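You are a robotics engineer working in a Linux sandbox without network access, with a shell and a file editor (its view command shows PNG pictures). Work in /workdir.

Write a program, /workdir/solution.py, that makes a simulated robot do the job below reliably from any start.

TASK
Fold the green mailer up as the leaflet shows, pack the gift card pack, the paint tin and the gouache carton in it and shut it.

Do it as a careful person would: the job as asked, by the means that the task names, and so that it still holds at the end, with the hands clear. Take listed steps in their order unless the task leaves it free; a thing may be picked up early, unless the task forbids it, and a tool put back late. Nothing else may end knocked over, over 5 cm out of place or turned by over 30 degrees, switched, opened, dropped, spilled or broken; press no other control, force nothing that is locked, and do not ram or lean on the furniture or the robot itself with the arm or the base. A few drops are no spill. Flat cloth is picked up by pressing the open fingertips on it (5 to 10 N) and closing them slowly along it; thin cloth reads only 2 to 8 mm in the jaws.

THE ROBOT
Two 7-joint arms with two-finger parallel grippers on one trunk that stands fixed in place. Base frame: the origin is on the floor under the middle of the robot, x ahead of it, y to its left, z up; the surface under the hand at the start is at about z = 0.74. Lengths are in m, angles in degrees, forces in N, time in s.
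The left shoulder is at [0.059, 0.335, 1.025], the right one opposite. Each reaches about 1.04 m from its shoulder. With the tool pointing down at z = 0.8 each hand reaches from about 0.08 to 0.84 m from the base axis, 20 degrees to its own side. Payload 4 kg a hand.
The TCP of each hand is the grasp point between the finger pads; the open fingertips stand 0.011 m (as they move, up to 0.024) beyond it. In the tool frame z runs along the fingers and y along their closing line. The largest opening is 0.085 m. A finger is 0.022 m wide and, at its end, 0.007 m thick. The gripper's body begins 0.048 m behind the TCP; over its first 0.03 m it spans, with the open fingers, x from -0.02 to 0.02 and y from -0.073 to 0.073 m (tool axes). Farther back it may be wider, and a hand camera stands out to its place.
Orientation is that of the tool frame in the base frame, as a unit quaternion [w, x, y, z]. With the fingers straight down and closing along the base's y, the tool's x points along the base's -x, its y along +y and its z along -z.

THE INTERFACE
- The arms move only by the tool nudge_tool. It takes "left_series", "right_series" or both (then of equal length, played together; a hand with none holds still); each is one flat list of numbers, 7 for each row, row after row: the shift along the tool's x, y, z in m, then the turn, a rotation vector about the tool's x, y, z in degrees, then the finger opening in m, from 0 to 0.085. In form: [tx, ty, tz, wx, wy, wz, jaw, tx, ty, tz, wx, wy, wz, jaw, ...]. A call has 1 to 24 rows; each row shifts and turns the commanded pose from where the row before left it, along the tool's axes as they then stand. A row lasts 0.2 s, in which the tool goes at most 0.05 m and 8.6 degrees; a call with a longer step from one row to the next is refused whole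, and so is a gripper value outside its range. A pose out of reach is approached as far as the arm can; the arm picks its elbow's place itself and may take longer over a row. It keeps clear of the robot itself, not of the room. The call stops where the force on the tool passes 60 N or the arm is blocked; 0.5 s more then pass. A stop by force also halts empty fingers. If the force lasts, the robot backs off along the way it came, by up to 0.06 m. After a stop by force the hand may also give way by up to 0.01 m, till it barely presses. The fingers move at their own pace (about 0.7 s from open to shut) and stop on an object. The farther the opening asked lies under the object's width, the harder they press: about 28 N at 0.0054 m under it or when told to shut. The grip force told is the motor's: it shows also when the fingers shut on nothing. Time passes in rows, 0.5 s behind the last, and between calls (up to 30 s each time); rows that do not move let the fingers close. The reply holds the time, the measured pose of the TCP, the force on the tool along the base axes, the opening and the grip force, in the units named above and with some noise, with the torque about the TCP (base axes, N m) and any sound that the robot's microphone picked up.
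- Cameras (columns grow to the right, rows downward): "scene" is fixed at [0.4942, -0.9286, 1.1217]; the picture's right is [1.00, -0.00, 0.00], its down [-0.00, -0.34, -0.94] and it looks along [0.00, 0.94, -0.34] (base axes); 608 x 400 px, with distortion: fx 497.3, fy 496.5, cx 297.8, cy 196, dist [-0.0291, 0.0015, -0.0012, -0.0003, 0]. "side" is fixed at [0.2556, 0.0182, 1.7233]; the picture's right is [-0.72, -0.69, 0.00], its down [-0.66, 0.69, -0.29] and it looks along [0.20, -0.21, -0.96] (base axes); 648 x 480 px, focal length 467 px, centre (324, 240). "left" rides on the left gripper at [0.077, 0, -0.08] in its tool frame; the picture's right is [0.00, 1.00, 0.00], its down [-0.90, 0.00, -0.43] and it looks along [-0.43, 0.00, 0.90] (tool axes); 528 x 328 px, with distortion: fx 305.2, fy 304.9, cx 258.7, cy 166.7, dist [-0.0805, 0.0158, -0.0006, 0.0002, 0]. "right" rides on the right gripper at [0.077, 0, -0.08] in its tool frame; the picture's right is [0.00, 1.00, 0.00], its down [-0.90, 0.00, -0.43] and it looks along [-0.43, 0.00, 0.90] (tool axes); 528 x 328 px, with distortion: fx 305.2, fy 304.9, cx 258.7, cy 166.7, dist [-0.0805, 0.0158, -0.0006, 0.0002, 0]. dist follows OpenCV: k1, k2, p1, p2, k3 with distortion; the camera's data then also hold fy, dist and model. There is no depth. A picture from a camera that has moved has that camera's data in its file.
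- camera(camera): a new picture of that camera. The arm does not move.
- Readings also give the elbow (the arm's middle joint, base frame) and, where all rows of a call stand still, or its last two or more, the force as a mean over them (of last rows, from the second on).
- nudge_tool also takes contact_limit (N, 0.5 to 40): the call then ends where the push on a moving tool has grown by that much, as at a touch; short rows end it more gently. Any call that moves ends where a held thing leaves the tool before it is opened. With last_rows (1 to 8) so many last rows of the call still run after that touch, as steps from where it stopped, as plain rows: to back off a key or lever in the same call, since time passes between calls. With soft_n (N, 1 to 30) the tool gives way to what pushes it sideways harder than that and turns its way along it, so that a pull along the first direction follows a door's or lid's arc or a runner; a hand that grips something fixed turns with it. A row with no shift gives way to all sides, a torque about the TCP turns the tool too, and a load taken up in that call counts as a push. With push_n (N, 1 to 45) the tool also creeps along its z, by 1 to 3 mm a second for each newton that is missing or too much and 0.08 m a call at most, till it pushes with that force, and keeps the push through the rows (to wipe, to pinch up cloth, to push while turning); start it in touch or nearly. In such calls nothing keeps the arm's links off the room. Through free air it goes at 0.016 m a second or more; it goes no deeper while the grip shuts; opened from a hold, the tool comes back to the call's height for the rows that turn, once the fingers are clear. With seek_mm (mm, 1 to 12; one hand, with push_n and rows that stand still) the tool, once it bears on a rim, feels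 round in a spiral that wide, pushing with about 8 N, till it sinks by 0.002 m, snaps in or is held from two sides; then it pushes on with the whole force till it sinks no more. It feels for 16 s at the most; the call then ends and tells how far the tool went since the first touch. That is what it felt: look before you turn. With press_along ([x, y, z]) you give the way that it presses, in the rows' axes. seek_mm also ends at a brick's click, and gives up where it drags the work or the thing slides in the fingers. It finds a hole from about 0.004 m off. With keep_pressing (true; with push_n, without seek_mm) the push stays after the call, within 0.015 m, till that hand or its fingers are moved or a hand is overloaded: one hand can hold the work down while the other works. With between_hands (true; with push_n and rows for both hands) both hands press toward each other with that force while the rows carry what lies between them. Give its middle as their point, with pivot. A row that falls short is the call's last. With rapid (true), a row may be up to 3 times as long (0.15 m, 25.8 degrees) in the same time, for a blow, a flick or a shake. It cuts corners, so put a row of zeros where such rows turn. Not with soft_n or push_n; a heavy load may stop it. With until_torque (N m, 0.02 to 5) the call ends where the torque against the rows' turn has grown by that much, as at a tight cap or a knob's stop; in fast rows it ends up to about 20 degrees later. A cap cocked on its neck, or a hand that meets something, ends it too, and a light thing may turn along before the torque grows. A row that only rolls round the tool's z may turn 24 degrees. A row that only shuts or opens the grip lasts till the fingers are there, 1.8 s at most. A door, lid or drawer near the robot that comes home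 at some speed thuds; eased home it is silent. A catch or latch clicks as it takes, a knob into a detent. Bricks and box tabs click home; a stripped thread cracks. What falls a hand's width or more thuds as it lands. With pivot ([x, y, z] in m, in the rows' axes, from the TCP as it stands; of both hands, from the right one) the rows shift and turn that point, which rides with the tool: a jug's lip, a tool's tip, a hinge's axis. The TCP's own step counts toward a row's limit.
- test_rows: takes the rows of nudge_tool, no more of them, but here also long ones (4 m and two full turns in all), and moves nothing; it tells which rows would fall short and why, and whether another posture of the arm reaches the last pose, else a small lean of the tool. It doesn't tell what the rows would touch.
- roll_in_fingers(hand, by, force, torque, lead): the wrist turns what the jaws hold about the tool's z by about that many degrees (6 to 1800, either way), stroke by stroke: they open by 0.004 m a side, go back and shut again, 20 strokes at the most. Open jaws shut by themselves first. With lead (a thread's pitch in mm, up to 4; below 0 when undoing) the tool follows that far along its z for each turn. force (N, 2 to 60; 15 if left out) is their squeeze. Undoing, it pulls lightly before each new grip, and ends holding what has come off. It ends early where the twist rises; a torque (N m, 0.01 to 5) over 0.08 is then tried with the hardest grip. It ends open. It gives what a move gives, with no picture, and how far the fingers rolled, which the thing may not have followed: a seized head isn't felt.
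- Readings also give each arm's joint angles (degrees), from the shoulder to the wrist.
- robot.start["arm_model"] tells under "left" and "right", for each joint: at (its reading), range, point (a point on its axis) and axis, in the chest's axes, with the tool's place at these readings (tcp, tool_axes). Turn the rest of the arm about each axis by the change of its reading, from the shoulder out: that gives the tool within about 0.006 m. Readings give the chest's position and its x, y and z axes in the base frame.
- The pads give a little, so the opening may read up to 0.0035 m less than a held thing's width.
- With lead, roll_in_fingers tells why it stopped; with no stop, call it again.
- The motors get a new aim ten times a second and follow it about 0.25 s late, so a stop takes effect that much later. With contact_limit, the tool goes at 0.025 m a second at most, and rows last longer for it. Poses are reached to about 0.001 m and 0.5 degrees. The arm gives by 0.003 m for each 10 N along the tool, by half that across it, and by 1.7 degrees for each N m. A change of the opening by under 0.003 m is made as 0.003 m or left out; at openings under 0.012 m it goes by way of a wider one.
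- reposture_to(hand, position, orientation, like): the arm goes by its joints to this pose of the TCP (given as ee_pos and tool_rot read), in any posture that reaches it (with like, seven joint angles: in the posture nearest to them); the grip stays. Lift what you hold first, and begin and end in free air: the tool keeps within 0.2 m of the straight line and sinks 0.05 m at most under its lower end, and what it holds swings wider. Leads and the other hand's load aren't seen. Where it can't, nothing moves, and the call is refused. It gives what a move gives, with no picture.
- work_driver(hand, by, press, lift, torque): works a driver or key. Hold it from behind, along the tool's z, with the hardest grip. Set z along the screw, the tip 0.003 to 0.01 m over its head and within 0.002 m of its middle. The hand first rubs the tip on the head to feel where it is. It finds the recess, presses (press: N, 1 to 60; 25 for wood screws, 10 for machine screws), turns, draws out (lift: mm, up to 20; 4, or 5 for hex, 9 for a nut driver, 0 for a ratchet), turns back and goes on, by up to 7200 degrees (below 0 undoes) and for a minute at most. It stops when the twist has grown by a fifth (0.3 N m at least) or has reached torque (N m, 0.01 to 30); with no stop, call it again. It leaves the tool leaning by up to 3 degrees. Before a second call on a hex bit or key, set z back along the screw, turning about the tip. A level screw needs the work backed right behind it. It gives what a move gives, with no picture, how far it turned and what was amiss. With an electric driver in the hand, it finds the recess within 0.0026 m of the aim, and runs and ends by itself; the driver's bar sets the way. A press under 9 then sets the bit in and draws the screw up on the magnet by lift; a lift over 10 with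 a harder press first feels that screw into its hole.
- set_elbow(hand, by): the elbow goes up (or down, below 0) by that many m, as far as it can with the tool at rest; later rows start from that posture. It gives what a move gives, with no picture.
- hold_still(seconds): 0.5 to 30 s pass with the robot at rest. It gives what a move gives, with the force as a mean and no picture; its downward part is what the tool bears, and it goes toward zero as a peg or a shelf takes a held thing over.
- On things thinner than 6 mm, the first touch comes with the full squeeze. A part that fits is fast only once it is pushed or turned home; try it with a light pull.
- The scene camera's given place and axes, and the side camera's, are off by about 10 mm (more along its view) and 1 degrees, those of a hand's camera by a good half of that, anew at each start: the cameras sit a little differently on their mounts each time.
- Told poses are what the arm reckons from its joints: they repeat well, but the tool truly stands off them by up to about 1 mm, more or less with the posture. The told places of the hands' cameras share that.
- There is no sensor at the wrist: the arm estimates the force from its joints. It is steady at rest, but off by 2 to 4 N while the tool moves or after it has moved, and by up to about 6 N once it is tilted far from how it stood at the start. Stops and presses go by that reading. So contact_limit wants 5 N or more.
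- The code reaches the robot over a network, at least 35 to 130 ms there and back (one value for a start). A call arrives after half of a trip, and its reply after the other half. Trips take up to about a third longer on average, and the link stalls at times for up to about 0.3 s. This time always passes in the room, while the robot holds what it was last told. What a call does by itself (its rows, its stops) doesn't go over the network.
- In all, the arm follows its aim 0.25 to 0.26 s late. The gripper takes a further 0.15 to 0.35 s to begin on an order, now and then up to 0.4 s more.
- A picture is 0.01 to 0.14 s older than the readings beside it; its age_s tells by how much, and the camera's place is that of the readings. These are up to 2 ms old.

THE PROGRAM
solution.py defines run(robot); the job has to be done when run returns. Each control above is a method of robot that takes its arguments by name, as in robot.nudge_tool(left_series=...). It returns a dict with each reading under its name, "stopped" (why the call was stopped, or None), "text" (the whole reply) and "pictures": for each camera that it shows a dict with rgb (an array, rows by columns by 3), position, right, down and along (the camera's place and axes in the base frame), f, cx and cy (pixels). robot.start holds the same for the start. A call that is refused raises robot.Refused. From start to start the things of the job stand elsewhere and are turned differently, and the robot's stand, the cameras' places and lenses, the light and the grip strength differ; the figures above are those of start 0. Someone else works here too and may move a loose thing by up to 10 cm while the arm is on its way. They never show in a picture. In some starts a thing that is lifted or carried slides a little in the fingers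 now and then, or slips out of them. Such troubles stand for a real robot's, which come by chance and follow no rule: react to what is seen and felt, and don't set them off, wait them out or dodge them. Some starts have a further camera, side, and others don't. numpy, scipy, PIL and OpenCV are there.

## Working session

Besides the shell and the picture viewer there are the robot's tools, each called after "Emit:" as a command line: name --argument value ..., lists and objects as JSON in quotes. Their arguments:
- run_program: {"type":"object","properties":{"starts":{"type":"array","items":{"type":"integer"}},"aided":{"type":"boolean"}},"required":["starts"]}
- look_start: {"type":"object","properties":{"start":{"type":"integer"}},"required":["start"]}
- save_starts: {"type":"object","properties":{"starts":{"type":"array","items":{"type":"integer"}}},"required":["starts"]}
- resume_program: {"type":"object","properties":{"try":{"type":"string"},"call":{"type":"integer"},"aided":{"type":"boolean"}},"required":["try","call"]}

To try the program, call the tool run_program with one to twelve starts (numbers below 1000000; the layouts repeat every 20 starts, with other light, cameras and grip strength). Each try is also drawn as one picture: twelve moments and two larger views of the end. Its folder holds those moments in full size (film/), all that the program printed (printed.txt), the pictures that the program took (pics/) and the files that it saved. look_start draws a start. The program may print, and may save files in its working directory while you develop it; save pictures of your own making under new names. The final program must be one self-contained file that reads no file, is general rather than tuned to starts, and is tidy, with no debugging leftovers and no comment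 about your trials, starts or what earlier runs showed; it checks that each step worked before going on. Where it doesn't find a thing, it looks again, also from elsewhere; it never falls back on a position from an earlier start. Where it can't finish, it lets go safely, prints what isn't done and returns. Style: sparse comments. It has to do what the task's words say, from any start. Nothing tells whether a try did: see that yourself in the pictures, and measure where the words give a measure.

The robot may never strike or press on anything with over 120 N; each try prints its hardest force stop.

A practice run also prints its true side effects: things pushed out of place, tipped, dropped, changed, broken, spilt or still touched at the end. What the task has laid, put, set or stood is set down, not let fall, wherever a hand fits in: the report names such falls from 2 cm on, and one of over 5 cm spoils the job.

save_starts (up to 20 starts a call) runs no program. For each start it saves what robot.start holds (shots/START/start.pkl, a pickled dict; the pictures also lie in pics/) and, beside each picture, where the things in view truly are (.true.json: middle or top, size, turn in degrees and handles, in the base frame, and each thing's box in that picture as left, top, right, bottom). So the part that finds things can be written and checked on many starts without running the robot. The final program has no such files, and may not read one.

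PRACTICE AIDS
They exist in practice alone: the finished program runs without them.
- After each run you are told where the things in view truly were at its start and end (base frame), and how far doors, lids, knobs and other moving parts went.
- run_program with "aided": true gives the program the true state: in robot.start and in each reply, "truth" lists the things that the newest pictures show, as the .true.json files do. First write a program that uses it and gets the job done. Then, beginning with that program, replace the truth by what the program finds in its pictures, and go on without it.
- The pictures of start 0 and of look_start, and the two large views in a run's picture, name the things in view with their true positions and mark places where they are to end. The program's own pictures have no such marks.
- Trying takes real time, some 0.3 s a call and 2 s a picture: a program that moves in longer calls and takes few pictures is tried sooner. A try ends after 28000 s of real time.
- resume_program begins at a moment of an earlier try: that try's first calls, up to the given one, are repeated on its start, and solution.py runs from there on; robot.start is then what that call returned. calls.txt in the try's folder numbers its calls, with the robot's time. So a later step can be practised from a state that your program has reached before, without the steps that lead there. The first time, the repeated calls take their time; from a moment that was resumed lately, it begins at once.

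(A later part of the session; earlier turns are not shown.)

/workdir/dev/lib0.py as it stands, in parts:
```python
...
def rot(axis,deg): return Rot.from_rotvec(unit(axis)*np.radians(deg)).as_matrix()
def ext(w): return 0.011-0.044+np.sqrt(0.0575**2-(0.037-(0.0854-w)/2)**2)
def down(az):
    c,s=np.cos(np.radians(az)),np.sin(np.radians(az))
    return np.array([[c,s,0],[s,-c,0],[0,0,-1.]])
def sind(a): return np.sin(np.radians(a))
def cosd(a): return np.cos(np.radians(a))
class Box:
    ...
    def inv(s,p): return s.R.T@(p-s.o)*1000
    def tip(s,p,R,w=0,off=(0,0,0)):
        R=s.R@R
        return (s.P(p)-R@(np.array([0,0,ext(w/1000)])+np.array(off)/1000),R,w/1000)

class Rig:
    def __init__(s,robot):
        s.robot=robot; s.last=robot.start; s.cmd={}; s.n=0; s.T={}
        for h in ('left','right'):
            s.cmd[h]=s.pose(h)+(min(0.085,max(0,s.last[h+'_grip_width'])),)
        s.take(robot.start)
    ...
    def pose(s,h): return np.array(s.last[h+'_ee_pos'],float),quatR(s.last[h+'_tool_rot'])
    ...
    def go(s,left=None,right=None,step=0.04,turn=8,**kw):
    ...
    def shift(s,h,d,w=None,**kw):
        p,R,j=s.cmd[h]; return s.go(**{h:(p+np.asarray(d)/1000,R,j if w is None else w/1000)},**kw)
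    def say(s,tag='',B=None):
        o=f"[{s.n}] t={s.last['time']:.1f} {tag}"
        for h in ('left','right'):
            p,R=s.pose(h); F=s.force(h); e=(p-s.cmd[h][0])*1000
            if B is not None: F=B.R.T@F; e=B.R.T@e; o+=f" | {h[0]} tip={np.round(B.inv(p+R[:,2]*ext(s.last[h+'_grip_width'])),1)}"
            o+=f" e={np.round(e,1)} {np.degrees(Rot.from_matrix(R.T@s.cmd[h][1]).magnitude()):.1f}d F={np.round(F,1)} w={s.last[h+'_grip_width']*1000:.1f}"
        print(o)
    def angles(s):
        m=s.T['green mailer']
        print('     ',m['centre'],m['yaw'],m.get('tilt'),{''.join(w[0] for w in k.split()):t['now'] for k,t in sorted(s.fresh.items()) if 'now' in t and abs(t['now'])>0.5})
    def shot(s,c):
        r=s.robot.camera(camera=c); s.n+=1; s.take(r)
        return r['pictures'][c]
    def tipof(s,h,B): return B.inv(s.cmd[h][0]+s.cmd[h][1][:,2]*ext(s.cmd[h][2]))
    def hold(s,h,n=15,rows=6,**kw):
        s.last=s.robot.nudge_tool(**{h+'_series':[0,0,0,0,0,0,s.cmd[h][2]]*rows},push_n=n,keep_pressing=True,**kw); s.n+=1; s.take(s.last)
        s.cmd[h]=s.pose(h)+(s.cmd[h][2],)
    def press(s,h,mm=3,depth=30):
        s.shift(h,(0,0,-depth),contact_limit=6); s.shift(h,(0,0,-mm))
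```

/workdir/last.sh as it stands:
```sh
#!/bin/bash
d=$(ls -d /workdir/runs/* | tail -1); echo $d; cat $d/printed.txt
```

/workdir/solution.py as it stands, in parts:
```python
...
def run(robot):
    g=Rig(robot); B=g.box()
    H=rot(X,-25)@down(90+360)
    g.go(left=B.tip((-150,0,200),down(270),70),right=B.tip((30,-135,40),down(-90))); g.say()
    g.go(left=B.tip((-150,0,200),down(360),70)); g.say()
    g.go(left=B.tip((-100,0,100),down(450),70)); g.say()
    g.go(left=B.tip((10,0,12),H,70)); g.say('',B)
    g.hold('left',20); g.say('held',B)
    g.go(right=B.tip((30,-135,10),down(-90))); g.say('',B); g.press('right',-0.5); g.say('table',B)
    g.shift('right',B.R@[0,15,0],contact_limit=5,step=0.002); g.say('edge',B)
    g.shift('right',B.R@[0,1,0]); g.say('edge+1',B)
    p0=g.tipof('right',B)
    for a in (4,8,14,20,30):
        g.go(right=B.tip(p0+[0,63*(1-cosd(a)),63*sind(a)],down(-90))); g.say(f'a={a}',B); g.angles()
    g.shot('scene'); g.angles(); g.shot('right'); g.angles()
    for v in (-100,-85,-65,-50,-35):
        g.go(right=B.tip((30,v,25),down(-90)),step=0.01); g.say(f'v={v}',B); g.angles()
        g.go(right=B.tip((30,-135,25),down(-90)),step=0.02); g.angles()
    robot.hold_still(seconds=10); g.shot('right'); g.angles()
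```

Emit:
run_program --starts '[4]' --aided true

```text
start 4: the program ran to its end; ended at 48 s after 29 calls; force stops 0; side effects: mailer is still touched; picture: runs/006_start4/film.png
truly, at the start (base frame, m): green mailer middle [0.453, -0.18, 0.741], turned -98.0 degrees; gift card pack middle [0.484, 0.228, 0.752], turned -92.0 degrees; green mailer inside top [0.457, -0.181, 0.743], turned -98.0 degrees; paint tin middle [0.394, 0.227, 0.752], turned -87.0 degrees; gouache carton middle [0.567, 0.228, 0.753], turned -88.0 degrees; green mailer back wall middle [0.538, -0.192, 0.741], turned to -0.0 degrees (shut 90.0, open 0.0); green mailer left back ear middle [0.551, -0.084, 0.741], turned to 0.0 degrees (shut 90.0, open 0.0); goods tray middle [0.479, 0.228, 0.745], turned -90.0 degrees; green mailer left outer wall middle [0.469, -0.061, 0.741], turned to -0.0 degrees (shut 90.0, open 0.0); green mailer lid middle [0.621, -0.203, 0.741], turned to -0.0 degrees (shut 90.0, open 0.0); green mailer left lid wing middle [0.635, -0.104, 0.741], turned to 0.0 degrees (shut 90.0, open 0.0); green mailer left wall top middle [0.474, -0.027, 0.741], turned to 0.0 degrees (shut 90.0, open 0.0); green mailer right back ear middle [0.522, -0.299, 0.741], turned to 0.0 degrees (shut 90.0, open 0.0); green mailer front wall middle [0.369, -0.169, 0.741], turned to 0.0 degrees (shut 90.0, open 0.0); green mailer left inner wall middle [0.479, 0.007, 0.741], turned to 0.0 degrees (shut 90.0, open 0.0); green mailer left front ear middle [0.385, -0.061, 0.741], turned to -0.0 degrees (shut 90.0, open 0.0)
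truly, at the end (base frame, m): green mailer middle [0.452, -0.18, 0.741], turned -98.0 degrees; gift card pack middle [0.484, 0.228, 0.752], turned -92.0 degrees; green mailer inside top [0.456, -0.181, 0.743], turned -98.0 degrees; paint tin middle [0.394, 0.227, 0.752], turned -87.0 degrees; gouache carton middle [0.567, 0.228, 0.753], turned -88.0 degrees; green mailer front wall middle [0.368, -0.169, 0.742], turned to 1.2 degrees (shut 90.0, open 0.0); green mailer back wall middle [0.537, -0.192, 0.742], turned to 0.0 degrees (shut 90.0, open 0.0); green mailer right front ear middle [0.354, -0.277, 0.742], turned to 0.0 degrees (shut 90.0, open 0.0); green mailer left outer wall middle [0.469, -0.061, 0.742], turned to 0.0 degrees (shut 90.0, open 0.0); green mailer right outer wall middle [0.436, -0.299, 0.742], turned to 0.0 degrees (shut 90.0, open 0.0); green mailer left front ear middle [0.384, -0.061, 0.742], turned to 0.0 degrees (shut 90.0, open 0.0); green mailer left back ear middle [0.55, -0.084, 0.742], turned to 0.0 degrees (shut 90.0, open 0.0); green mailer right back ear middle [0.521, -0.299, 0.742], turned to 0.0 degrees (shut 90.0, open 0.0); green mailer left wall top middle [0.473, -0.027, 0.742], turned to -0.0 degrees (shut 90.0, open 0.0); green mailer right wall top middle [0.431, -0.334, 0.742], turned to 0.0 degrees (shut 90.0, open 0.0); green mailer lid middle [0.62, -0.203, 0.742], turned to -0.0 degrees (shut 90.0, open 0.0)
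truly, parts that move: green mailer back wall turns from 90 (shut) to 0 (open) degrees: -0 at the start, -0 to -0 on the way, 0 at the end; green mailer left back ear turns from 90 (shut) to 0 (open) degrees: 0 at the start, 0 to 0 on the way, 0 at the end; green mailer left outer wall turns from 90 (shut) to 0 (open) degrees: -0 at the start, -0 to -0 on the way, 0 at the end; green mailer lid turns from 90 (shut) to 0 (open) degrees: -0 at the start, -0 to -0 on the way, -0 at the end; green mailer left lid wing turns from 90 (shut) to 0 (open) degrees: 0 at the start, 0 to 0 on the way, 0 at the end; green mailer left wall top turns from 90 (shut) to 0 (open) degrees: 0 at the start, 0 to 0 on the way, -0 at the end; green mailer right back ear turns from 90 (shut) to 0 (open) degrees: 0 at the start, 0 to 0 on the way, 0 at the end; green mailer front wall turns from 90 (shut) to 0 (open) degrees: 0 at the start, 0 to 1.3 on the way, 1.2 at the end
 F=[-1.1  4.5 18.9] w=72.9 | r tip=[  29.8 -126.4    5.3] e=[-0.4  0.8  0.7] 0.5d F=[-0.9 -0.4  1. ] w=0.0
      [0.453, -0.18, 0.741] -98.0 0 {'fw': 1.3}
[12] t=18.6 a=8 | l tip=[-2.2 -7.2  5.7] e=[ 0.6 -0.3 -0.4] 0.5d F=[-1.1  4.6 18.9] w=72.9 | r tip=[  30.3 -126.9    9.2] e=[ 0.1 -0.2  0.2] 0.5d F=[-0.7  0.2 -1.2] w=0.0
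      [0.453, -0.18, 0.741] -98.0 0 {'fw': 1.3}
[13] t=19.4 a=14 | l tip=[-2.2 -7.2  5.7] e=[ 0.6 -0.3 -0.4] 0.5d F=[-1.1  4.5 19.1] w=72.9 | r tip=[  30.4 -125.5   15.7] e=[ 0.2 -0.   0.3] 0.5d F=[ 1.5 -1.  -1.5] w=0.0
      [0.453, -0.18, 0.741] -98.0 0 {'fw': 1.3}
[14] t=20.1 a=20 | l tip=[-2.2 -7.2  5.7] e=[ 0.6 -0.3 -0.4] 0.5d F=[-1.   4.5 19.1] w=72.9 | r tip=[  30.  -123.1   21.7] e=[-0.2  0.4 -0. ] 0.5d F=[ 0.5  0.4 -0.4] w=0.0
      [0.453, -0.18, 0.741] -98.0 0 {'fw': 1.3}
[15] t=20.9 a=30 | l tip=[-2.2 -7.2  5.7] e=[ 0.6 -0.3 -0.4] 0.5d F=[-1.   4.5 19.2] w=72.9 | r tip=[  30.8 -118.4   32. ] e=[0.6 0.5 0.3] 0.5d F=[-1.4 -0.1 -0.3] w=0.0
      [0.453, -0.18, 0.741] -98.0 0 {'fw': 1.3}
      [0.453, -0.18, 0.741] -98.0 0 {'fw': 1.3}
      [0.453, -0.18, 0.741] -98.0 0 {'fw': 1.3}
[18] t=22.1 v=-100 | l tip=[-2.2 -7.2  5.7] e=[ 0.6 -0.3 -0.4] 0.5d F=[-1.1  4.6 19.1] w=72.9 | r tip=[ 30.1 -99.5  25.4] e=[0.2 0.3 0.4] 0.4d F=[-1.2 -0.4  0.8] w=0.0
      [0.453, -0.18, 0.741] -98.0 0 {'fw': 1.3}
      [0.453, -0.18, 0.741] -98.0 0 {'fw': 1.3}
[20] t=24.6 v=-85 | l tip=[-2.1 -7.2  5.7] e=[ 0.6 -0.3 -0.4] 0.4d F=[-1.2  4.3 19.2] w=72.9 | r tip=[ 30.2 -84.5  25.2] e=[0.3 0.4 0.2] 0.5d F=[-1.  -1.   0.3] w=0.0
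      [0.453, -0.18, 0.741] -98.0 0 {'fw': 1.3}
      [0.453, -0.18, 0.741] -98.0 0 {'fw': 1.3}
[22] t=27.7 v=-65 | l tip=[-2.  -7.3  5.7] e=[ 0.8 -0.4 -0.4] 0.4d F=[-1.1  4.3 19.1] w=72.9 | r tip=[ 30.6 -64.5  25.6] e=[0.7 0.3 0.6] 0.5d F=[-0.5  0.4  0.5] w=0.0
      [0.453, -0.18, 0.741] -98.0 0 {'fw': 1.3}
      [0.453, -0.18, 0.741] -98.0 0 {'fw': 1.3}
[24] t=31.4 v=-50 | l tip=[-2.  -7.3  5.7] e=[ 0.8 -0.4 -0.4] 0.4d F=[-1.3  4.2 19.1] w=72.9 | r tip=[ 30.7 -50.2  25.9] e=[ 0.9 -0.3  0.9] 0.5d F=[-0.9  0.5  1.6] w=0.0
      [0.453, -0.18, 0.741] -98.0 0 {'fw': 1.3}
      [0.453, -0.18, 0.741] -98.0 0 {'fw': 1.3}
[26] t=35.5 v=-35 | l tip=[-3.1 -7.2  6. ] e=[-0.4  0.1 -0.2] 1.4d F=[ 6.5 14.7 15.8] w=72.9 | r tip=[ 29.4 -39.8  24.6] e=[-0.6 -5.3 -0.4] 1.4d F=[ -3.1 -10.5   0. ] w=0.0
      [0.453, -0.18, 0.741] -98.0 0 {'fw': 1.3}
      [0.452, -0.18, 0.741] -98.0 0 {'fw': 1.2}
      [0.452, -0.18, 0.741] -98.0 0 {'fw': 1.2}
```

```bash
cd /workdir; ./last.sh | head -22
```

```text
/workdir/runs/006_start4
[1] t=2.2  e=[ 0.2  0.5 -0.7] 0.1d F=[1.  0.  0.5] w=70.4 e=[ 0.4 -0.2 -0.1] 0.4d F=[0.3 0.  0.6] w=0.0
[2] t=5.1  e=[ 0.  -0.2  0.3] 0.3d F=[-0.4 -0.5 -0.2] w=70.4 e=[ 0.3 -0.2 -0.2] 0.4d F=[ 0.2 -0.3  0.1] w=0.0
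[3] t=8.1  e=[0.2 0.4 0.5] 0.4d F=[ 0.9 -0.1  0.6] w=70.4 e=[ 0.2 -0.2 -0.1] 0.4d F=[ 0.1 -0.2  0.2] w=0.0
   NOTE 4 ['left hand out of reach, approached as far as the arm can: row 4 (row 4: joint 4 at its end (1 is at the shoulder); short by 0.015 m and 3.0 degrees)']
[4] t=10.1  | l tip=[-2.5 -1.7 21.4] e=[0. 0. 0.] 0.0d F=[ 0.3 -0.2  0.8] w=70.4 | r tip=[  30.2 -134.8   39.8] e=[ 0.1  0.3 -0.2] 0.4d F=[-0.6 -0.1  0.6] w=0.0
[5] t=11.8 held | l tip=[-2.7 -7.1  6. ] e=[0. 0. 0.] 0.0d F=[-0.1  3.6 15. ] w=72.5 | r tip=[  30.1 -135.    39.9] e=[ 0.1  0.1 -0.1] 0.4d F=[-0.6 -0.2  0.7] w=0.0
[6] t=12.6  | l tip=[-2.6 -7.1  5.8] e=[ 0.1 -0.1 -0.3] 0.1d F=[-0.9  4.7 18.1] w=72.9 | r tip=[  30.5 -135.4    9.7] e=[ 0.4 -0.3 -0.3] 0.5d F=[-0.3 -0.9  0.4] w=0.0
[8] t=14.7 table | l tip=[-2.2 -7.2  5.7] e=[ 0.6 -0.3 -0.4] 0.5d F=[-1.2  4.5 19.1] w=72.9 | r tip=[  29.9 -134.8    0.1] e=[ 0.2  0.8 -0.2] 0.0d F=[ 0.5  0.3 -0.5] w=0.0
[9] t=16.4 edge | l tip=[-2.2 -7.2  5.7] e=[ 0.6 -0.3 -0.4] 0.5d F=[-1.1  4.5 19.1] w=72.9 | r tip=[  30.3 -128.5    0.2] e=[0. 0. 0.] 0.0d F=[-0.5 -1.3 -0.2] w=0.0
[10] t=17.1 edge+1 | l tip=[-2.2 -7.2  5.7] e=[ 0.6 -0.3 -0.4] 0.5d F=[-1.1  4.5 19.1] w=72.9 | r tip=[  30.4 -128.4    0.4] e=[ 0.1 -0.9  0.2] 0.0d F=[-1.5 -3.3 -0.2] w=0.0
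[11] t=17.9 a=4 | l tip=[-2.2 -7.2  5.7] e=[ 0.6 -0.3 -0.4] 0.5d F=[-1.1  4.5 18.9] w=72.9 | r tip=[  29.8 -126.4    5.3] e=[-0.4  0.8  0.7] 0.5d F=[-0.9 -0.4  1. ] w=0.0
      [0.453, -0.18, 0.741] -98.0 0 {'fw': 1.3}
[12] t=18.6 a=8 | l tip=[-2.2 -7.2  5.7] e=[ 0.6 -0.3 -0.4] 0.5d F=[-1.1  4.6 18.9] w=72.9 | r tip=[  30.3 -126.9    9.2] e=[ 0.1 -0.2  0.2] 0.5d F=[-0.7  0.2 -1.2] w=0.0
      [0.453, -0.18, 0.741] -98.0 0 {'fw': 1.3}
[13] t=19.4 a=14 | l tip=[-2.2 -7.2  5.7] e=[ 0.6 -0.3 -0.4] 0.5d F=[-1.1  4.5 19.1] w=72.9 | r tip=[  30.4 -125.5   15.7] e=[ 0.2 -0.   0.3] 0.5d F=[ 1.5 -1.  -1.5] w=0.0
      [0.453, -0.18, 0.741] -98.0 0 {'fw': 1.3}
[14] t=20.1 a=20 | l tip=[-2.2 -7.2  5.7] e=[ 0.6 -0.3 -0.4] 0.5d F=[-1.   4.5 19.1] w=72.9 | r tip=[  30.  -123.1   21.7] e=[-0.2  0.4 -0. ] 0.5d F=[ 0.5  0.4 -0.4] w=0.0
      [0.453, -0.18, 0.741] -98.0 0 {'fw': 1.3}
[15] t=20.9 a=30 | l tip=[-2.2 -7.2  5.7] e=[ 0.6 -0.3 -0.4] 0.5d F=[-1.   4.5 19.2] w=72.9 | r tip=[  30.8 -118.4   32. ] e=[0.6 0.5 0.3] 0.5d F=[-1.4 -0.1 -0.3] w=0.0
      [0.453, -0.18, 0.741] -98.0 0 {'fw': 1.3}
      [0.453, -0.18, 0.741] -98.0 0 {'fw': 1.3}
```

```bash
cd /workdir; cat > dev/e2.py <<'E'
def run(robot):
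    g=Rig(robot); B=Box(0.453,-0.18,-98); g.cmd['right']=g.cmd['right'][:2]+(0,)
    g.shift('right',B.R@[0,3,0]); g.say('edge+3',B)
    p0=g.tipof('right',B)
    for a in (1,2,3,4,6,8,11,14,20,30):
        g.go(right=B.tip(p0+[0,63*(1-cosd(a)),63*sind(a)],down(-90))); g.say(f'a={a}',B); g.angles()
    g.shot('scene'); g.angles(); g.shot('right'); g.angles()
    for v in (-100,-85,-65,-50):
        g.go(right=B.tip((30,v,25),down(-90)),step=0.01); g.say(f'v={v}',B); g.angles()
        g.go(right=B.tip((30,-135,25),down(-90)),step=0.02); g.angles()
    robot.hold_still(seconds=10); g.shot('right'); g.angles()
E
python3 - <<'E'
s=open('/workdir/dev/lib0.py').read()
s=s.replace("""o+=f" | {h[0]} tip={np.round(B.inv(p+R[:,2]*ext(s.last[h+'_grip_width'])),1)}\"""","""o+=f" | {h[0]} {np.round(B.inv(p+R[:,2]*ext(s.last[h+'_grip_width'])),1)}\"""")
s=s.replace("""        for h in ('left','right'):
            p,R=s.pose(h); F""","""        for h in hands:
            p,R=s.pose(h); F""").replace("def say(s,tag='',B=None):","def say(s,tag='',B=None,hands=('left','right')):")
s=s.replace("""        print(o)
    def angles(s):
        m=s.T['green mailer']
        print('     ',m['centre'],m['yaw'],m.get('tilt'),{''.join(w[0] for w in k.split()):t['now'] for k,t in sorted(s.fresh.items()) if 'now' in t and abs(t['now'])>0.5})""",
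"""        print(o,s.state())
    def state(s):
        m=s.T.get('green mailer')
        if not m: return ''
        return f"{m['centre']} {m['yaw']} {m.get('tilt')} "+' '.join(''.join(w[0] for w in k.split())+f"={t['now']}" for k,t in sorted(s.fresh.items()) if 'now' in t and abs(t['now'])>0.5)
    def angles(s): print('      ',s.state())""")
open('/workdir/dev/lib0.py','w').write(s)
E
sed -i "s/,B); g.angles()/,B,['right'])/" dev/e2.py
cat dev/lib0.py dev/e2.py > solution.py
```

```text
(no output)
```

Emit:
resume_program --try "runs/006_start4" --call 9 --aided true

```text
start 4: the program ran to its end; ended at 47 s after 23 calls; force stops 0; side effects: mailer is still touched; picture: runs/007_start4/film.png
truly, at the start (base frame, m): green mailer middle [0.453, -0.18, 0.741], turned -98.0 degrees; gift card pack middle [0.484, 0.228, 0.752], turned -92.0 degrees; green mailer inside top [0.457, -0.181, 0.743], turned -98.0 degrees; paint tin middle [0.394, 0.227, 0.752], turned -87.0 degrees; gouache carton middle [0.567, 0.228, 0.753], turned -88.0 degrees; green mailer back wall middle [0.538, -0.192, 0.741], turned to -0.0 degrees (shut 90.0, open 0.0); green mailer left back ear middle [0.551, -0.084, 0.741], turned to 0.0 degrees (shut 90.0, open 0.0); goods tray middle [0.479, 0.228, 0.745], turned -90.0 degrees; green mailer left outer wall middle [0.469, -0.061, 0.741], turned to -0.0 degrees (shut 90.0, open 0.0); green mailer lid middle [0.621, -0.203, 0.741], turned to -0.0 degrees (shut 90.0, open 0.0); green mailer left lid wing middle [0.635, -0.104, 0.741], turned to 0.0 degrees (shut 90.0, open 0.0); green mailer left wall top middle [0.474, -0.027, 0.741], turned to 0.0 degrees (shut 90.0, open 0.0); green mailer right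 back ear middle [0.522, -0.299, 0.741], turned to 0.0 degrees (shut 90.0, open 0.0); green mailer front wall middle [0.369, -0.169, 0.741], turned to 0.0 degrees (shut 90.0, open 0.0); green mailer left inner wall middle [0.479, 0.007, 0.741], turned to 0.0 degrees (shut 90.0, open 0.0); green mailer left front ear middle [0.385, -0.061, 0.741], turned to -0.0 degrees (shut 90.0, open 0.0)
truly, at the end (base frame, m): green mailer middle [0.453, -0.18, 0.741], turned -98.0 degrees; gift card pack middle [0.484, 0.228, 0.752], turned -92.0 degrees; green mailer inside top [0.457, -0.181, 0.743], turned -98.0 degrees; paint tin middle [0.394, 0.227, 0.752], turned -87.0 degrees; gouache carton middle [0.567, 0.228, 0.753], turned -88.0 degrees; green mailer front wall middle [0.368, -0.169, 0.742], turned to 1.0 degrees (shut 90.0, open 0.0); green mailer back wall middle [0.537, -0.192, 0.741], turned to 0.0 degrees (shut 90.0, open 0.0); green mailer right front ear middle [0.355, -0.277, 0.742], turned to 0.0 degrees (shut 90.0, open 0.0); green mailer left outer wall middle [0.469, -0.061, 0.741], turned to 0.0 degrees (shut 90.0, open 0.0); green mailer right outer wall middle [0.436, -0.299, 0.741], turned to 0.0 degrees (shut 90.0, open 0.0); green mailer left front ear middle [0.384, -0.061, 0.742], turned to 0.0 degrees (shut 90.0, open 0.0); green mailer left back ear middle [0.551, -0.084, 0.742], turned to 0.0 degrees (shut 90.0, open 0.0); green mailer right back ear middle [0.521, -0.299, 0.742], turned to 0.0 degrees (shut 90.0, open 0.0); green mailer left wall top middle [0.473, -0.027, 0.741], turned to -0.0 degrees (shut 90.0, open 0.0); green mailer right wall top middle [0.432, -0.334, 0.741], turned to -0.0 degrees (shut 90.0, open 0.0); green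 mailer lid middle [0.621, -0.203, 0.741], turned to -0.0 degrees (shut 90.0, open 0.0)
truly, parts that move: green mailer back wall turns from 90 (shut) to 0 (open) degrees: -0 at the start, -0 to -0 on the way, 0 at the end; green mailer left back ear turns from 90 (shut) to 0 (open) degrees: 0 at the start, 0 to 0 on the way, 0 at the end; green mailer left outer wall turns from 90 (shut) to 0 (open) degrees: -0 at the start, -0 to -0 on the way, 0 at the end; green mailer lid turns from 90 (shut) to 0 (open) degrees: -0 at the start, -0 to -0 on the way, -0 at the end; green mailer left lid wing turns from 90 (shut) to 0 (open) degrees: 0 at the start, 0 to 0 on the way, 0 at the end; green mailer left wall top turns from 90 (shut) to 0 (open) degrees: 0 at the start, 0 to 0 on the way, -0 at the end; green mailer right back ear turns from 90 (shut) to 0 (open) degrees: 0 at the start, 0 to 0 on the way, 0 at the end; green mailer front wall turns from 90 (shut) to 0 (open) degrees: 0 at the start, 0 to 2.7 on the way, 1 at the end
[1] t=17.2 edge+3 | l [-2.2 -7.3  5.7] e=[0. 0. 0.] 0.0d F=[-0.9  4.9 18.3] w=72.9 | r [  30.3 -128.2    0.4] e=[ 0.2 -2.9  0.1] 0.3d F=[-2.6 -6.4  0.9] w=0.0 [0.453, -0.18, 0.741] -98.0 0 
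[2] t=18.0 a=1 | r [  30.3 -128.2    0.8] e=[ 0.1 -2.8 -0.6] 0.3d F=[-2.7 -6.3 -0.1] w=0.0 [0.453, -0.18, 0.741] -98.0 0 
[3] t=18.7 a=2 | r [  30.4 -128.3    1.6] e=[ 0.2 -2.9 -0.9] 0.3d F=[-2.7 -5.7 -0.3] w=0.0 [0.453, -0.18, 0.741] -98.0 0 fw=1.0
[4] t=19.5 a=3 | r [  30.2 -128.4    2.9] e=[ 0.1 -3.1 -0.7] 0.3d F=[ 0.5 -5.4 -1.5] w=0.0 [0.453, -0.18, 0.741] -98.0 0 fw=2.3
[5] t=20.2 a=4 | r [  30.3 -128.4    3.4] e=[ 0.2 -3.1 -1.3] 0.3d F=[ 0.5 -5.2 -1.6] w=0.0 [0.453, -0.18, 0.741] -98.0 0 fw=2.7
[6] t=21.0 a=6 | r [  29.7 -124.5    6.9] e=[-0.4  0.4  0. ] 0.3d F=[-0.8  0.9 -0.8] w=0.0 [0.453, -0.18, 0.741] -98.0 0 fw=1.0
[7] t=21.7 a=8 | r [  30.6 -124.6    9.1] e=[0.4 0.1 0. ] 0.3d F=[-1.2  0.7  1. ] w=0.0 [0.453, -0.18, 0.741] -98.0 0 fw=1.0
[8] t=22.5 a=11 | r [  30.5 -123.7   12.2] e=[ 0.3  0.4 -0.1] 0.3d F=[-0.1  0.4  0.9] w=0.0 [0.453, -0.18, 0.741] -98.0 0 fw=1.0
[9] t=23.2 a=14 | r [  30.6 -123.2   15.6] e=[0.5 0.1 0.1] 0.3d F=[ 0.3 -0.4  0.4] w=0.0 [0.453, -0.18, 0.741] -98.0 0 fw=1.0
[10] t=24.0 a=20 | r [  30.1 -121.8   21.8] e=[-0.  -0.3 -0. ] 0.3d F=[ 0.1  0.4 -0.4] w=0.0 [0.453, -0.18, 0.741] -98.0 0 fw=1.0
[11] t=24.7 a=30 | r [  30.7 -117.5   32.5] e=[ 0.6 -0.7  0.7] 0.3d F=[-0.7  1.1  1.1] w=0.0 [0.453, -0.18, 0.741] -98.0 0 fw=1.0
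       [0.453, -0.18, 0.741] -98.0 0 fw=1.0
       [0.453, -0.18, 0.741] -98.0 0 fw=1.0
[14] t=25.8 v=-100 | r [  30.9 -100.3   24.7] e=[ 1.  -0.4 -0.3] 0.2d F=[-0.3 -0.7 -0.2] w=0.0 [0.453, -0.18, 0.741] -98.0 0 fw=1.0
       [0.453, -0.18, 0.741] -98.0 0 fw=1.0
[16] t=28.3 v=-85 | r [ 30.4 -85.4  25.3] e=[ 0.5 -0.5  0.3] 0.3d F=[0.9 0.9 0.1] w=0.0 [0.453, -0.18, 0.741] -98.0 0 fw=1.0
       [0.453, -0.18, 0.741] -98.0 0 fw=1.0
[18] t=31.4 v=-65 | r [ 30.8 -65.7  25.3] e=[ 0.9 -0.7  0.3] 0.3d F=[-0.6  0.1  1.3] w=0.0 [0.453, -0.18, 0.741] -98.0 0 fw=1.0
       [0.453, -0.18, 0.741] -98.0 0 fw=1.0
[20] t=35.1 v=-50 | r [ 30.7 -50.4  24.7] e=[ 0.8 -0.4 -0.3] 0.3d F=[-1.9 -0.3  0.7] w=0.0 [0.453, -0.18, 0.741] -98.0 0 fw=1.0
       [0.453, -0.18, 0.741] -98.0 0 fw=1.0
       [0.453, -0.18, 0.741] -98.0 0 fw=1.0
```

```bash
cd /workdir; cat > dev/e2.py <<'E'
def trial(g,B,R,w,off,pre,name,u=30):
    print('---',name,pre)
    T=lambda p:B.tip(p,R,w,off)
    g.go(right=T((u,-125,30))); g.go(right=T((u,-125,8))); g.press('right',-0.3)
    g.shift('right',B.R@[0,10,0],contact_limit=5,step=0.002)
    g.shift('right',B.R@[0,pre,0]); g.say('edge',B,['right'])
    p0=g.tipof('right',B)+R@np.array(off)
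    for a in (2,4,6,9,12):
        g.go(right=T(p0+[0,63*(1-cosd(a)),63*sind(a)])); g.say(f'a={a}',B,['right'])
    g.go(right=T((u,-135,20))); g.angles()
def run(robot):
    g=Rig(robot); B=Box(0.453,-0.18,-98); g.cmd['right']=g.cmd['right'][:2]+(0,)
    g.hold('left',35); g.say('',B)
    g.shift('right',B.R@[0,-10,10])
    trial(g,B,down(-90),0,(-11,0,0),6,'side')
    g.go(right=[B.tip((30,-135,40),down(-90)),B.tip((30,-105,40),down(-90)),B.tip((30,-105,4),down(-90))]); g.angles()
    g.go(right=[B.tip((30,-105,40),down(-90)),B.tip((30,-145,40),down(-90))]);g.angles()
    trial(g,B,rot(X,4)@down(-180),0,(0,7,0),3,'outer')
    g.go(right=[B.tip((30,-135,40),down(-180)),B.tip((30,-105,40),down(-180)),B.tip((30,-105,4),down(-180))]); g.angles()
    g.go(right=[B.tip((30,-105,40),down(-180)),B.tip((30,-145,40),down(-180))]);g.angles()
    trial(g,B,rot(X,7)@down(-180),50,(0,-25,0),3,'pad')
E
cat dev/lib0.py dev/e2.py > solution.py
```

```text
(no output)
```

Emit:
resume_program --try "runs/006_start4" --call 9 --aided true

```text
start 4: the program ran to its end; ended at 58 s after 42 calls; force stops 0; side effects: mailer is still touched; picture: runs/008_start4/film.png
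truly, at the start (base frame, m): green mailer middle [0.453, -0.18, 0.741], turned -98.0 degrees; gift card pack middle [0.484, 0.228, 0.752], turned -92.0 degrees; green mailer inside top [0.457, -0.181, 0.743], turned -98.0 degrees; paint tin middle [0.394, 0.227, 0.752], turned -87.0 degrees; gouache carton middle [0.567, 0.228, 0.753], turned -88.0 degrees; green mailer back wall middle [0.538, -0.192, 0.741], turned to -0.0 degrees (shut 90.0, open 0.0); green mailer left back ear middle [0.551, -0.084, 0.741], turned to 0.0 degrees (shut 90.0, open 0.0); goods tray middle [0.479, 0.228, 0.745], turned -90.0 degrees; green mailer left outer wall middle [0.469, -0.061, 0.741], turned to -0.0 degrees (shut 90.0, open 0.0); green mailer lid middle [0.621, -0.203, 0.741], turned to -0.0 degrees (shut 90.0, open 0.0); green mailer left lid wing middle [0.635, -0.104, 0.741], turned to 0.0 degrees (shut 90.0, open 0.0); green mailer left wall top middle [0.474, -0.027, 0.741], turned to 0.0 degrees (shut 90.0, open 0.0); green mailer right back ear middle [0.522, -0.299, 0.741], turned to 0.0 degrees (shut 90.0, open 0.0); green mailer front wall middle [0.369, -0.169, 0.741], turned to 0.0 degrees (shut 90.0, open 0.0); green mailer left inner wall middle [0.479, 0.007, 0.741], turned to 0.0 degrees (shut 90.0, open 0.0); green mailer left front ear middle [0.385, -0.061, 0.741], turned to -0.0 degrees (shut 90.0, open 0.0)
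truly, at the end (base frame, m): green mailer middle [0.457, -0.18, 0.741], turned -96.0 degrees; gift card pack middle [0.484, 0.228, 0.752], turned -92.0 degrees; green mailer inside top [0.461, -0.181, 0.743], turned -96.0 degrees; paint tin middle [0.394, 0.227, 0.752], turned -87.0 degrees; gouache carton middle [0.567, 0.228, 0.753], turned -88.0 degrees; green mailer front wall middle [0.372, -0.171, 0.742], turned to 0.9 degrees (shut 90.0, open 0.0); green mailer right front ear middle [0.362, -0.28, 0.742], turned to 0.1 degrees (shut 90.0, open 0.0); green mailer back wall middle [0.542, -0.189, 0.741], turned to 0.0 degrees (shut 90.0, open 0.0); green mailer left outer wall middle [0.469, -0.061, 0.742], turned to 0.3 degrees (shut 90.0, open 0.0); green mailer right outer wall middle [0.444, -0.3, 0.742], turned to 0.0 degrees (shut 90.0, open 0.0); green mailer left front ear middle [0.384, -0.063, 0.742], turned to 0.0 degrees (shut 90.0, open 0.0); green mailer left back ear middle [0.552, -0.081, 0.742], turned to 0.1 degrees (shut 90.0, open 0.0); green mailer right back ear middle [0.529, -0.297, 0.742], turned to 0.1 degrees (shut 90.0, open 0.0); green mailer left wall top middle [0.473, -0.026, 0.742], turned to 0.0 degrees (shut 90.0, open 0.0); green mailer right wall top middle [0.441, -0.334, 0.742], turned to -0.0 degrees (shut 90.0, open 0.0); green mailer lid middle [0.625, -0.198, 0.741], turned to -0.0 degrees (shut 90.0, open 0.0)
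truly, parts that move: green mailer back wall turns from 90 (shut) to 0 (open) degrees: -0 at the start, -0 to -0 on the way, 0 at the end; green mailer left back ear turns from 90 (shut) to 0 (open) degrees: 0 at the start, 0 to 0.1 on the way, 0.1 at the end; green mailer left outer wall turns from 90 (shut) to 0 (open) degrees: -0 at the start, -0 to 0.4 on the way, 0.3 at the end; green mailer lid turns from 90 (shut) to 0 (open) degrees: -0 at the start, -0.1 to -0 on the way, -0 at the end; green mailer left lid wing turns from 90 (shut) to 0 (open) degrees: 0 at the start, 0 to 0 on the way, 0 at the end; green mailer left wall top turns from 90 (shut) to 0 (open) degrees: 0 at the start, 0 to 0 on the way, 0 at the end; green mailer right back ear turns from 90 (shut) to 0 (open) degrees: 0 at the start, 0 to 0.1 on the way, 0.1 at the end; green mailer front wall turns from 90 (shut) to 0 (open) degrees: 0 at the start, 0 to 1.7 on the way, 0.9 at the end
741] -97.0 0 
[9] t=26.2 a=2 | r [  31.1 -127.     0.9] e=[ 0.9 -7.  -1.6] 0.8d F=[ -1.1 -14.1   0.8] w=0.0 [0.454, -0.181, 0.741] -97.0 0 
[10] t=27.2 a=4 | r [  31.5 -125.3    2.9] e=[ 1.3 -5.6 -1.8] 0.5d F=[ -0.5 -10.5   1.8] w=0.0 [0.455, -0.18, 0.742] -97.0 0 fw=1.7
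[11] t=28.4 a=6 | r [  30.2 -119.9    7.1] e=[ 0.  -0.6  0.2] 0.4d F=[-0.7 -0.9  0.6] w=0.0 [0.457, -0.18, 0.741] -96.0 0 fw=1.2
[12] t=29.2 a=9 | r [  30.2 -118.9   10.3] e=[ 0.  -0.1  0.1] 0.5d F=[ 1.2 -1.3  0.6] w=0.0 [0.457, -0.18, 0.741] -96.0 0 fw=1.2
[13] t=29.9 a=12 | r [  30.4 -118.5   13.5] e=[ 0.3 -0.3  0.1] 0.4d F=[-0.3  1.1  0.8] w=0.0 [0.457, -0.18, 0.741] -96.0 0 fw=1.2
       [0.457, -0.18, 0.741] -96.0 0 fw=1.2
       [0.457, -0.18, 0.741] -96.0 0 fw=0.7
       [0.457, -0.18, 0.741] -96.0 0 fw=0.7
--- outer 3
[22] t=40.9 edge | r [  29.6 -119.     0.6] e=[0.2 0.2 0.7] 0.1d F=[ 0.2 -0.8  0.3] w=0.0 [0.457, -0.18, 0.741] -96.0 0 fw=0.7
[23] t=41.7 a=2 | r [  30.  -119.3    3.1] e=[ 0.6 -0.1  1. ] 0.1d F=[0.9 0.7 1.1] w=0.0 [0.457, -0.18, 0.741] -96.0 0 fw=0.7
[24] t=42.4 a=4 | r [  30.4 -118.9    4.3] e=[0.9 0.2 0. ] 0.2d F=[ 0.9 -1.2  1.7] w=0.0 [0.457, -0.18, 0.741] -96.0 0 fw=0.7
[25] t=43.2 a=6 | r [  30.3 -119.     6.5] e=[ 0.9 -0.2  0. ] 0.1d F=[ 0.4  0.1 -0.1] w=0.0 [0.457, -0.18, 0.741] -96.0 0 fw=0.7
[26] t=43.9 a=9 | r [  30.4 -118.4   10.2] e=[0.9 0.  0.4] 0.2d F=[-1.1 -0.3 -0.3] w=0.0 [0.457, -0.18, 0.741] -96.0 0 fw=0.7
[27] t=44.6 a=12 | r [  29.8 -117.4   13.8] e=[0.3 0.5 0.8] 0.1d F=[-0.4  0.5  0.8] w=0.0 [0.457, -0.18, 0.741] -96.0 0 fw=0.7
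       [0.457, -0.18, 0.741] -96.0 0 fw=0.7
       [0.457, -0.18, 0.741] -96.0 0 fw=0.7
       [0.457, -0.18, 0.741] -96.0 0 fw=0.7
--- pad 3
[36] t=53.9 edge | r [ 30.6 -87.3   4.2] e=[-0.1  0.7  0.6] 0.2d F=[-1.4 -0.5  0.9] w=49.9 [0.457, -0.18, 0.741] -96.0 0 fw=0.7
[37] t=54.6 a=2 | r [ 30.9 -87.2   6. ] e=[0.3 0.9 0.2] 0.2d F=[-0.9 -1.4  0.4] w=49.9 [0.457, -0.18, 0.741] -96.0 0 fw=0.9
[38] t=55.4 a=4 | r [ 31.  -87.5   8.1] e=[0.4 0.5 0.1] 0.1d F=[-0.2 -0.4 -0.6] w=49.9 [0.457, -0.18, 0.741] -96.0 0 fw=0.9
[39] t=56.1 a=6 | r [ 30.8 -86.8  10.7] e=[0.2 1.  0.5] 0.1d F=[-0.1  0.2  0.4] w=49.9 [0.457, -0.18, 0.741] -96.0 0 fw=0.9
[40] t=56.9 a=9 | r [ 30.8 -87.2  14. ] e=[0.1 0.1 0.6] 0.2d F=[1.1 0.8 0.2] w=49.9 [0.457, -0.18, 0.741] -96.0 0 fw=0.9
[41] t=57.6 a=12 | r [ 30.3 -85.6  17. ] e=[-0.4  1.2  0.3] 0.1d F=[ 0.7 -1.3  1.6] w=49.9 [0.457, -0.18, 0.741] -96.0 0 fw=0.9
       [0.457, -0.18, 0.741] -96.0 0 fw=0.9
```

```bash
cd /workdir; cat > dev/e2.py <<'E'
def trial(g,B,R,w,off,pre,name,u=30):
    print('---',name,pre)
    T=lambda p:B.tip(p,R,w,off)
    g.go(right=T((u,-125,30))); g.go(right=T((u,-125,8))); g.press('right',-0.3)
    g.shift('right',B.R@[0,14,0],contact_limit=5,step=0.002)
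    g.shift('right',B.R@[0,pre,0]); g.say('edge',B,['right'])
    p0=g.tipof('right',B)+R@np.array(off)
    for a in (1,2,3,4,6,9,12):
        g.go(right=T(p0+[0,63*(1-cosd(a)),63*sind(a)])); g.say(f'a={a}',B,['right'])
    g.go(right=T((u,-135,20))); g.angles()
def run(robot):
    g=Rig(robot); B=Box(0.453,-0.18,-98); g.cmd['right']=g.cmd['right'][:2]+(0,)
    g.hold('left',35); g.say('',B)
    g.shift('right',B.R@[0,-10,20])
    g.go(right=[B.tip((30,-145,40),down(-180))])
    trial(g,B,rot(X,4)@down(-180),0,(0,7,0),2,'outer')
    trial(g,B,rot(X,8)@down(-180),50,(0,-25,0),2,'pad')
E
cat dev/lib0.py dev/e2.py > solution.py
```

```text
(no output)
```

Emit:
resume_program --try "runs/006_start4" --call 9 --aided true

```text
start 4: the program ran to its end; ended at 48 s after 31 calls; force stops 0; side effects: mailer is still touched; picture: runs/009_start4/film.png
truly, at the start (base frame, m): green mailer middle [0.453, -0.18, 0.741], turned -98.0 degrees; gift card pack middle [0.484, 0.228, 0.752], turned -92.0 degrees; green mailer inside top [0.457, -0.181, 0.743], turned -98.0 degrees; paint tin middle [0.394, 0.227, 0.752], turned -87.0 degrees; gouache carton middle [0.567, 0.228, 0.753], turned -88.0 degrees; green mailer back wall middle [0.538, -0.192, 0.741], turned to -0.0 degrees (shut 90.0, open 0.0); green mailer left back ear middle [0.551, -0.084, 0.741], turned to 0.0 degrees (shut 90.0, open 0.0); goods tray middle [0.479, 0.228, 0.745], turned -90.0 degrees; green mailer left outer wall middle [0.469, -0.061, 0.741], turned to -0.0 degrees (shut 90.0, open 0.0); green mailer lid middle [0.621, -0.203, 0.741], turned to -0.0 degrees (shut 90.0, open 0.0); green mailer left lid wing middle [0.635, -0.104, 0.741], turned to 0.0 degrees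 (shut 90.0, open 0.0); green mailer left wall top middle [0.474, -0.027, 0.741], turned to 0.0 degrees (shut 90.0, open 0.0); green mailer right back ear middle [0.522, -0.299, 0.741], turned to 0.0 degrees (shut 90.0, open 0.0); green mailer front wall middle [0.369, -0.169, 0.741], turned to 0.0 degrees (shut 90.0, open 0.0); green mailer left inner wall middle [0.479, 0.007, 0.741], turned to 0.0 degrees (shut 90.0, open 0.0); green mailer left front ear middle [0.385, -0.061, 0.741], turned to -0.0 degrees (shut 90.0, open 0.0)
truly, at the end (base frame, m): green mailer middle [0.453, -0.18, 0.741], turned -98.0 degrees; gift card pack middle [0.484, 0.228, 0.752], turned -92.0 degrees; green mailer inside top [0.457, -0.181, 0.743], turned -98.0 degrees; paint tin middle [0.394, 0.227, 0.752], turned -87.0 degrees; gouache carton middle [0.567, 0.228, 0.753], turned -88.0 degrees; green mailer front wall middle [0.368, -0.169, 0.742], turned to 0.1 degrees (shut 90.0, open 0.0); green mailer back wall middle [0.537, -0.192, 0.741], turned to 0.0 degrees (shut 90.0, open 0.0); green mailer right front ear middle [0.355, -0.277, 0.742], turned to 0.0 degrees (shut 90.0, open 0.0); green mailer left outer wall middle [0.469, -0.062, 0.741], turned to 0.0 degrees (shut 90.0, open 0.0); green mailer right outer wall middle [0.436, -0.299, 0.741], turned to 0.0 degrees (shut 90.0, open 0.0); green mailer left front ear middle [0.384, -0.061, 0.742], turned to 0.0 degrees (shut 90.0, open 0.0); green mailer left back ear middle [0.551, -0.084, 0.742], turned to 0.0 degrees (shut 90.0, open 0.0); green mailer right back ear middle [0.521, -0.3, 0.742], turned to 0.0 degrees (shut 90.0, open 0.0); green mailer left wall top middle [0.474, -0.027, 0.741], turned to -0.0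 degrees (shut 90.0, open 0.0); green mailer right wall top middle [0.432, -0.334, 0.741], turned to -0.0 degrees (shut 90.0, open 0.0); green mailer lid middle [0.621, -0.203, 0.741], turned to -0.0 degrees (shut 90.0, open 0.0)
truly, parts that move: green mailer back wall turns from 90 (shut) to 0 (open) degrees: -0 at the start, -0 to -0 on the way, 0 at the end; green mailer left back ear turns from 90 (shut) to 0 (open) degrees: 0 at the start, 0 to 0 on the way, 0 at the end; green mailer left outer wall turns from 90 (shut) to 0 (open) degrees: -0 at the start, -0 to -0 on the way, 0 at the end; green mailer lid turns from 90 (shut) to 0 (open) degrees: -0 at the start, -0 to -0 on the way, -0 at the end; green mailer left lid wing turns from 90 (shut) to 0 (open) degrees: 0 at the start, 0 to 0 on the way, 0 at the end; green mailer left wall top turns from 90 (shut) to 0 (open) degrees: 0 at the start, 0 to 0 on the way, -0 at the end; green mailer right back ear turns from 90 (shut) to 0 (open) degrees: 0 at the start, 0 to 0 on the way, 0 at the end; green mailer front wall turns from 90 (shut) to 0 (open) degrees: 0 at the start, 0 to 5.1 on the way, 0.1 at the end
[1] t=18.6  | l [-0.9 -8.8  3.8] e=[0. 0. 0.] 0.0d F=[-5.7  2.9 36.2] w=80.0 | r [  30.1 -128.6    0.5] e=[-0.2 -0.2  0.2] 0.1d F=[-0.6 -1.2 -0.2] w=0.0 [0.453, -0.18, 0.741] -98.0 0 
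--- outer 2
[9] t=28.7 edge | r [  29.6 -121.1    2. ] e=[ 0.2 -0.8  0.5] 0.2d F=[-1.2 -2.6  5. ] w=0.0 [0.453, -0.18, 0.741] -98.0 0 
[10] t=29.5 a=1 | r [  29.6 -120.5    1.9] e=[ 0.1 -0.2 -0.7] 0.3d F=[-1.4 -1.6  2.8] w=0.0 [0.453, -0.18, 0.741] -98.0 0 
[11] t=30.2 a=2 | r [  29.7 -119.6    2.3] e=[ 0.2  0.6 -1.4] 0.4d F=[-0.4  0.9  1.1] w=0.0 [0.453, -0.18, 0.741] -98.0 0 
[12] t=31.0 a=3 | r [  29.7 -120.1    3.8] e=[ 0.2  0.1 -1. ] 0.3d F=[-0.6 -1.5 -0.7] w=0.0 [0.453, -0.18, 0.741] -98.0 0 
[13] t=31.7 a=4 | r [  29.3 -120.4    4.9] e=[-0.2 -0.3 -1. ] 0.3d F=[-0.5 -0.1  0.2] w=0.0 [0.453, -0.18, 0.741] -98.0 0 
[14] t=32.5 a=6 | r [  29.9 -119.7    6.7] e=[ 0.4  0.2 -1.4] 0.3d F=[ 1.   0.7 -0.4] w=0.0 [0.453, -0.18, 0.741] -98.0 0 
[15] t=33.2 a=9 | r [  30.2 -119.2   10.9] e=[ 0.6  0.3 -0.5] 0.4d F=[-0.5  0.3  0.8] w=0.0 [0.453, -0.18, 0.741] -98.0 0 
[16] t=34.0 a=12 | r [  29.7 -118.9   13.3] e=[ 0.2  0.  -1.3] 0.3d F=[0.8 0.3 0.2] w=0.0 [0.453, -0.18, 0.741] -98.0 0 
       [0.453, -0.18, 0.741] -98.0 0 
--- pad 2
[23] t=41.6 edge | r [ 30.3 -91.7   3.8] e=[ 0.3 -1.8  0.1] 0.4d F=[-4.  -5.2 -0.3] w=50.8 [0.453, -0.18, 0.741] -98.0 0 
[24] t=42.4 a=1 | r [ 30.6 -92.    4.8] e=[ 0.6 -2.   0. ] 0.3d F=[-1.1 -3.3 -0.3] w=50.8 [0.453, -0.18, 0.741] -98.0 0 fw=0.7
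[25] t=43.1 a=2 | r [ 30.5 -91.8   5.7] e=[ 0.4 -1.8 -0.2] 0.4d F=[-0.1 -4.1  0.1] w=50.8 [0.453, -0.18, 0.741] -98.0 0 fw=1.3
[26] t=43.9 a=3 | r [ 30.6 -91.9   6.1] e=[ 0.5 -1.9 -0.9] 0.4d F=[ 0.3 -3.8  0.9] w=50.8 [0.453, -0.18, 0.741] -98.0 0 fw=1.9
[27] t=44.6 a=4 | r [ 30.5 -91.8   8.2] e=[ 0.4 -1.9  0.2] 0.4d F=[ 0.2 -1.5 -0.4] w=50.4 [0.453, -0.18, 0.741] -98.0 0 fw=3.6
[28] t=45.4 a=6 | r [ 30.8 -91.3   9.8] e=[ 0.7 -1.7 -0.5] 0.4d F=[ 0.2 -2.3 -0.9] w=50.8 [0.453, -0.18, 0.741] -98.0 0 fw=5.1
[29] t=46.3 a=9 | r [ 30.2 -88.2  14.1] e=[0.1 1.  0.8] 0.4d F=[-1.   0.3 -0.7] w=49.9 [0.453, -0.18, 0.741] -98.0 0 
[30] t=47.2 a=12 | r [ 30.3 -88.1  17.1] e=[0.2 0.5 0.5] 0.4d F=[-0.7  0.5  0.4] w=49.9 [0.453, -0.18, 0.741] -98.0 0 
       [0.453, -0.18, 0.741] -98.0 0
```

```bash
cd /workdir; cat > dev/e2.py <<'E'
def trial(g,B,R,w,off,pre,name,u=30):
    print('---',name,pre)
    T=lambda p:B.tip(p,R,w,off)
    g.go(right=T((u,-125,30))); g.go(right=T((u,-125,8))); g.press('right',-0.0)
    g.shift('right',B.R@[0,14,0],contact_limit=5,step=0.002)
    g.shift('right',B.R@[0,pre,0]); g.say('edge',B,['right'])
    p0=g.tipof('right',B)+R@np.array(off)
    for a in (2,4,6,9,12,16,20,25,30):
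        g.go(right=T(p0+[0,63*(1-cosd(a))+min(a,10)*0.2,63*sind(a)])); g.say(f'a={a}',B,['right'])
    g.shot('scene'); g.shot('right')
    g.go(right=T((u,-135,30))); g.angles()
def run(robot):
    g=Rig(robot); B=Box(0.453,-0.18,-98); g.cmd['right']=g.cmd['right'][:2]+(0,)
    g.hold('left',25); g.say('',B)
    g.shift('right',B.R@[0,-10,20])
    g.go(right=[B.tip((30,-145,40),down(-180))])
    trial(g,B,rot(X,6)@down(-180),50,(0,-25,0),4,'pad')
E
cat dev/lib0.py dev/e2.py > solution.py
```

```text
(no output)
```

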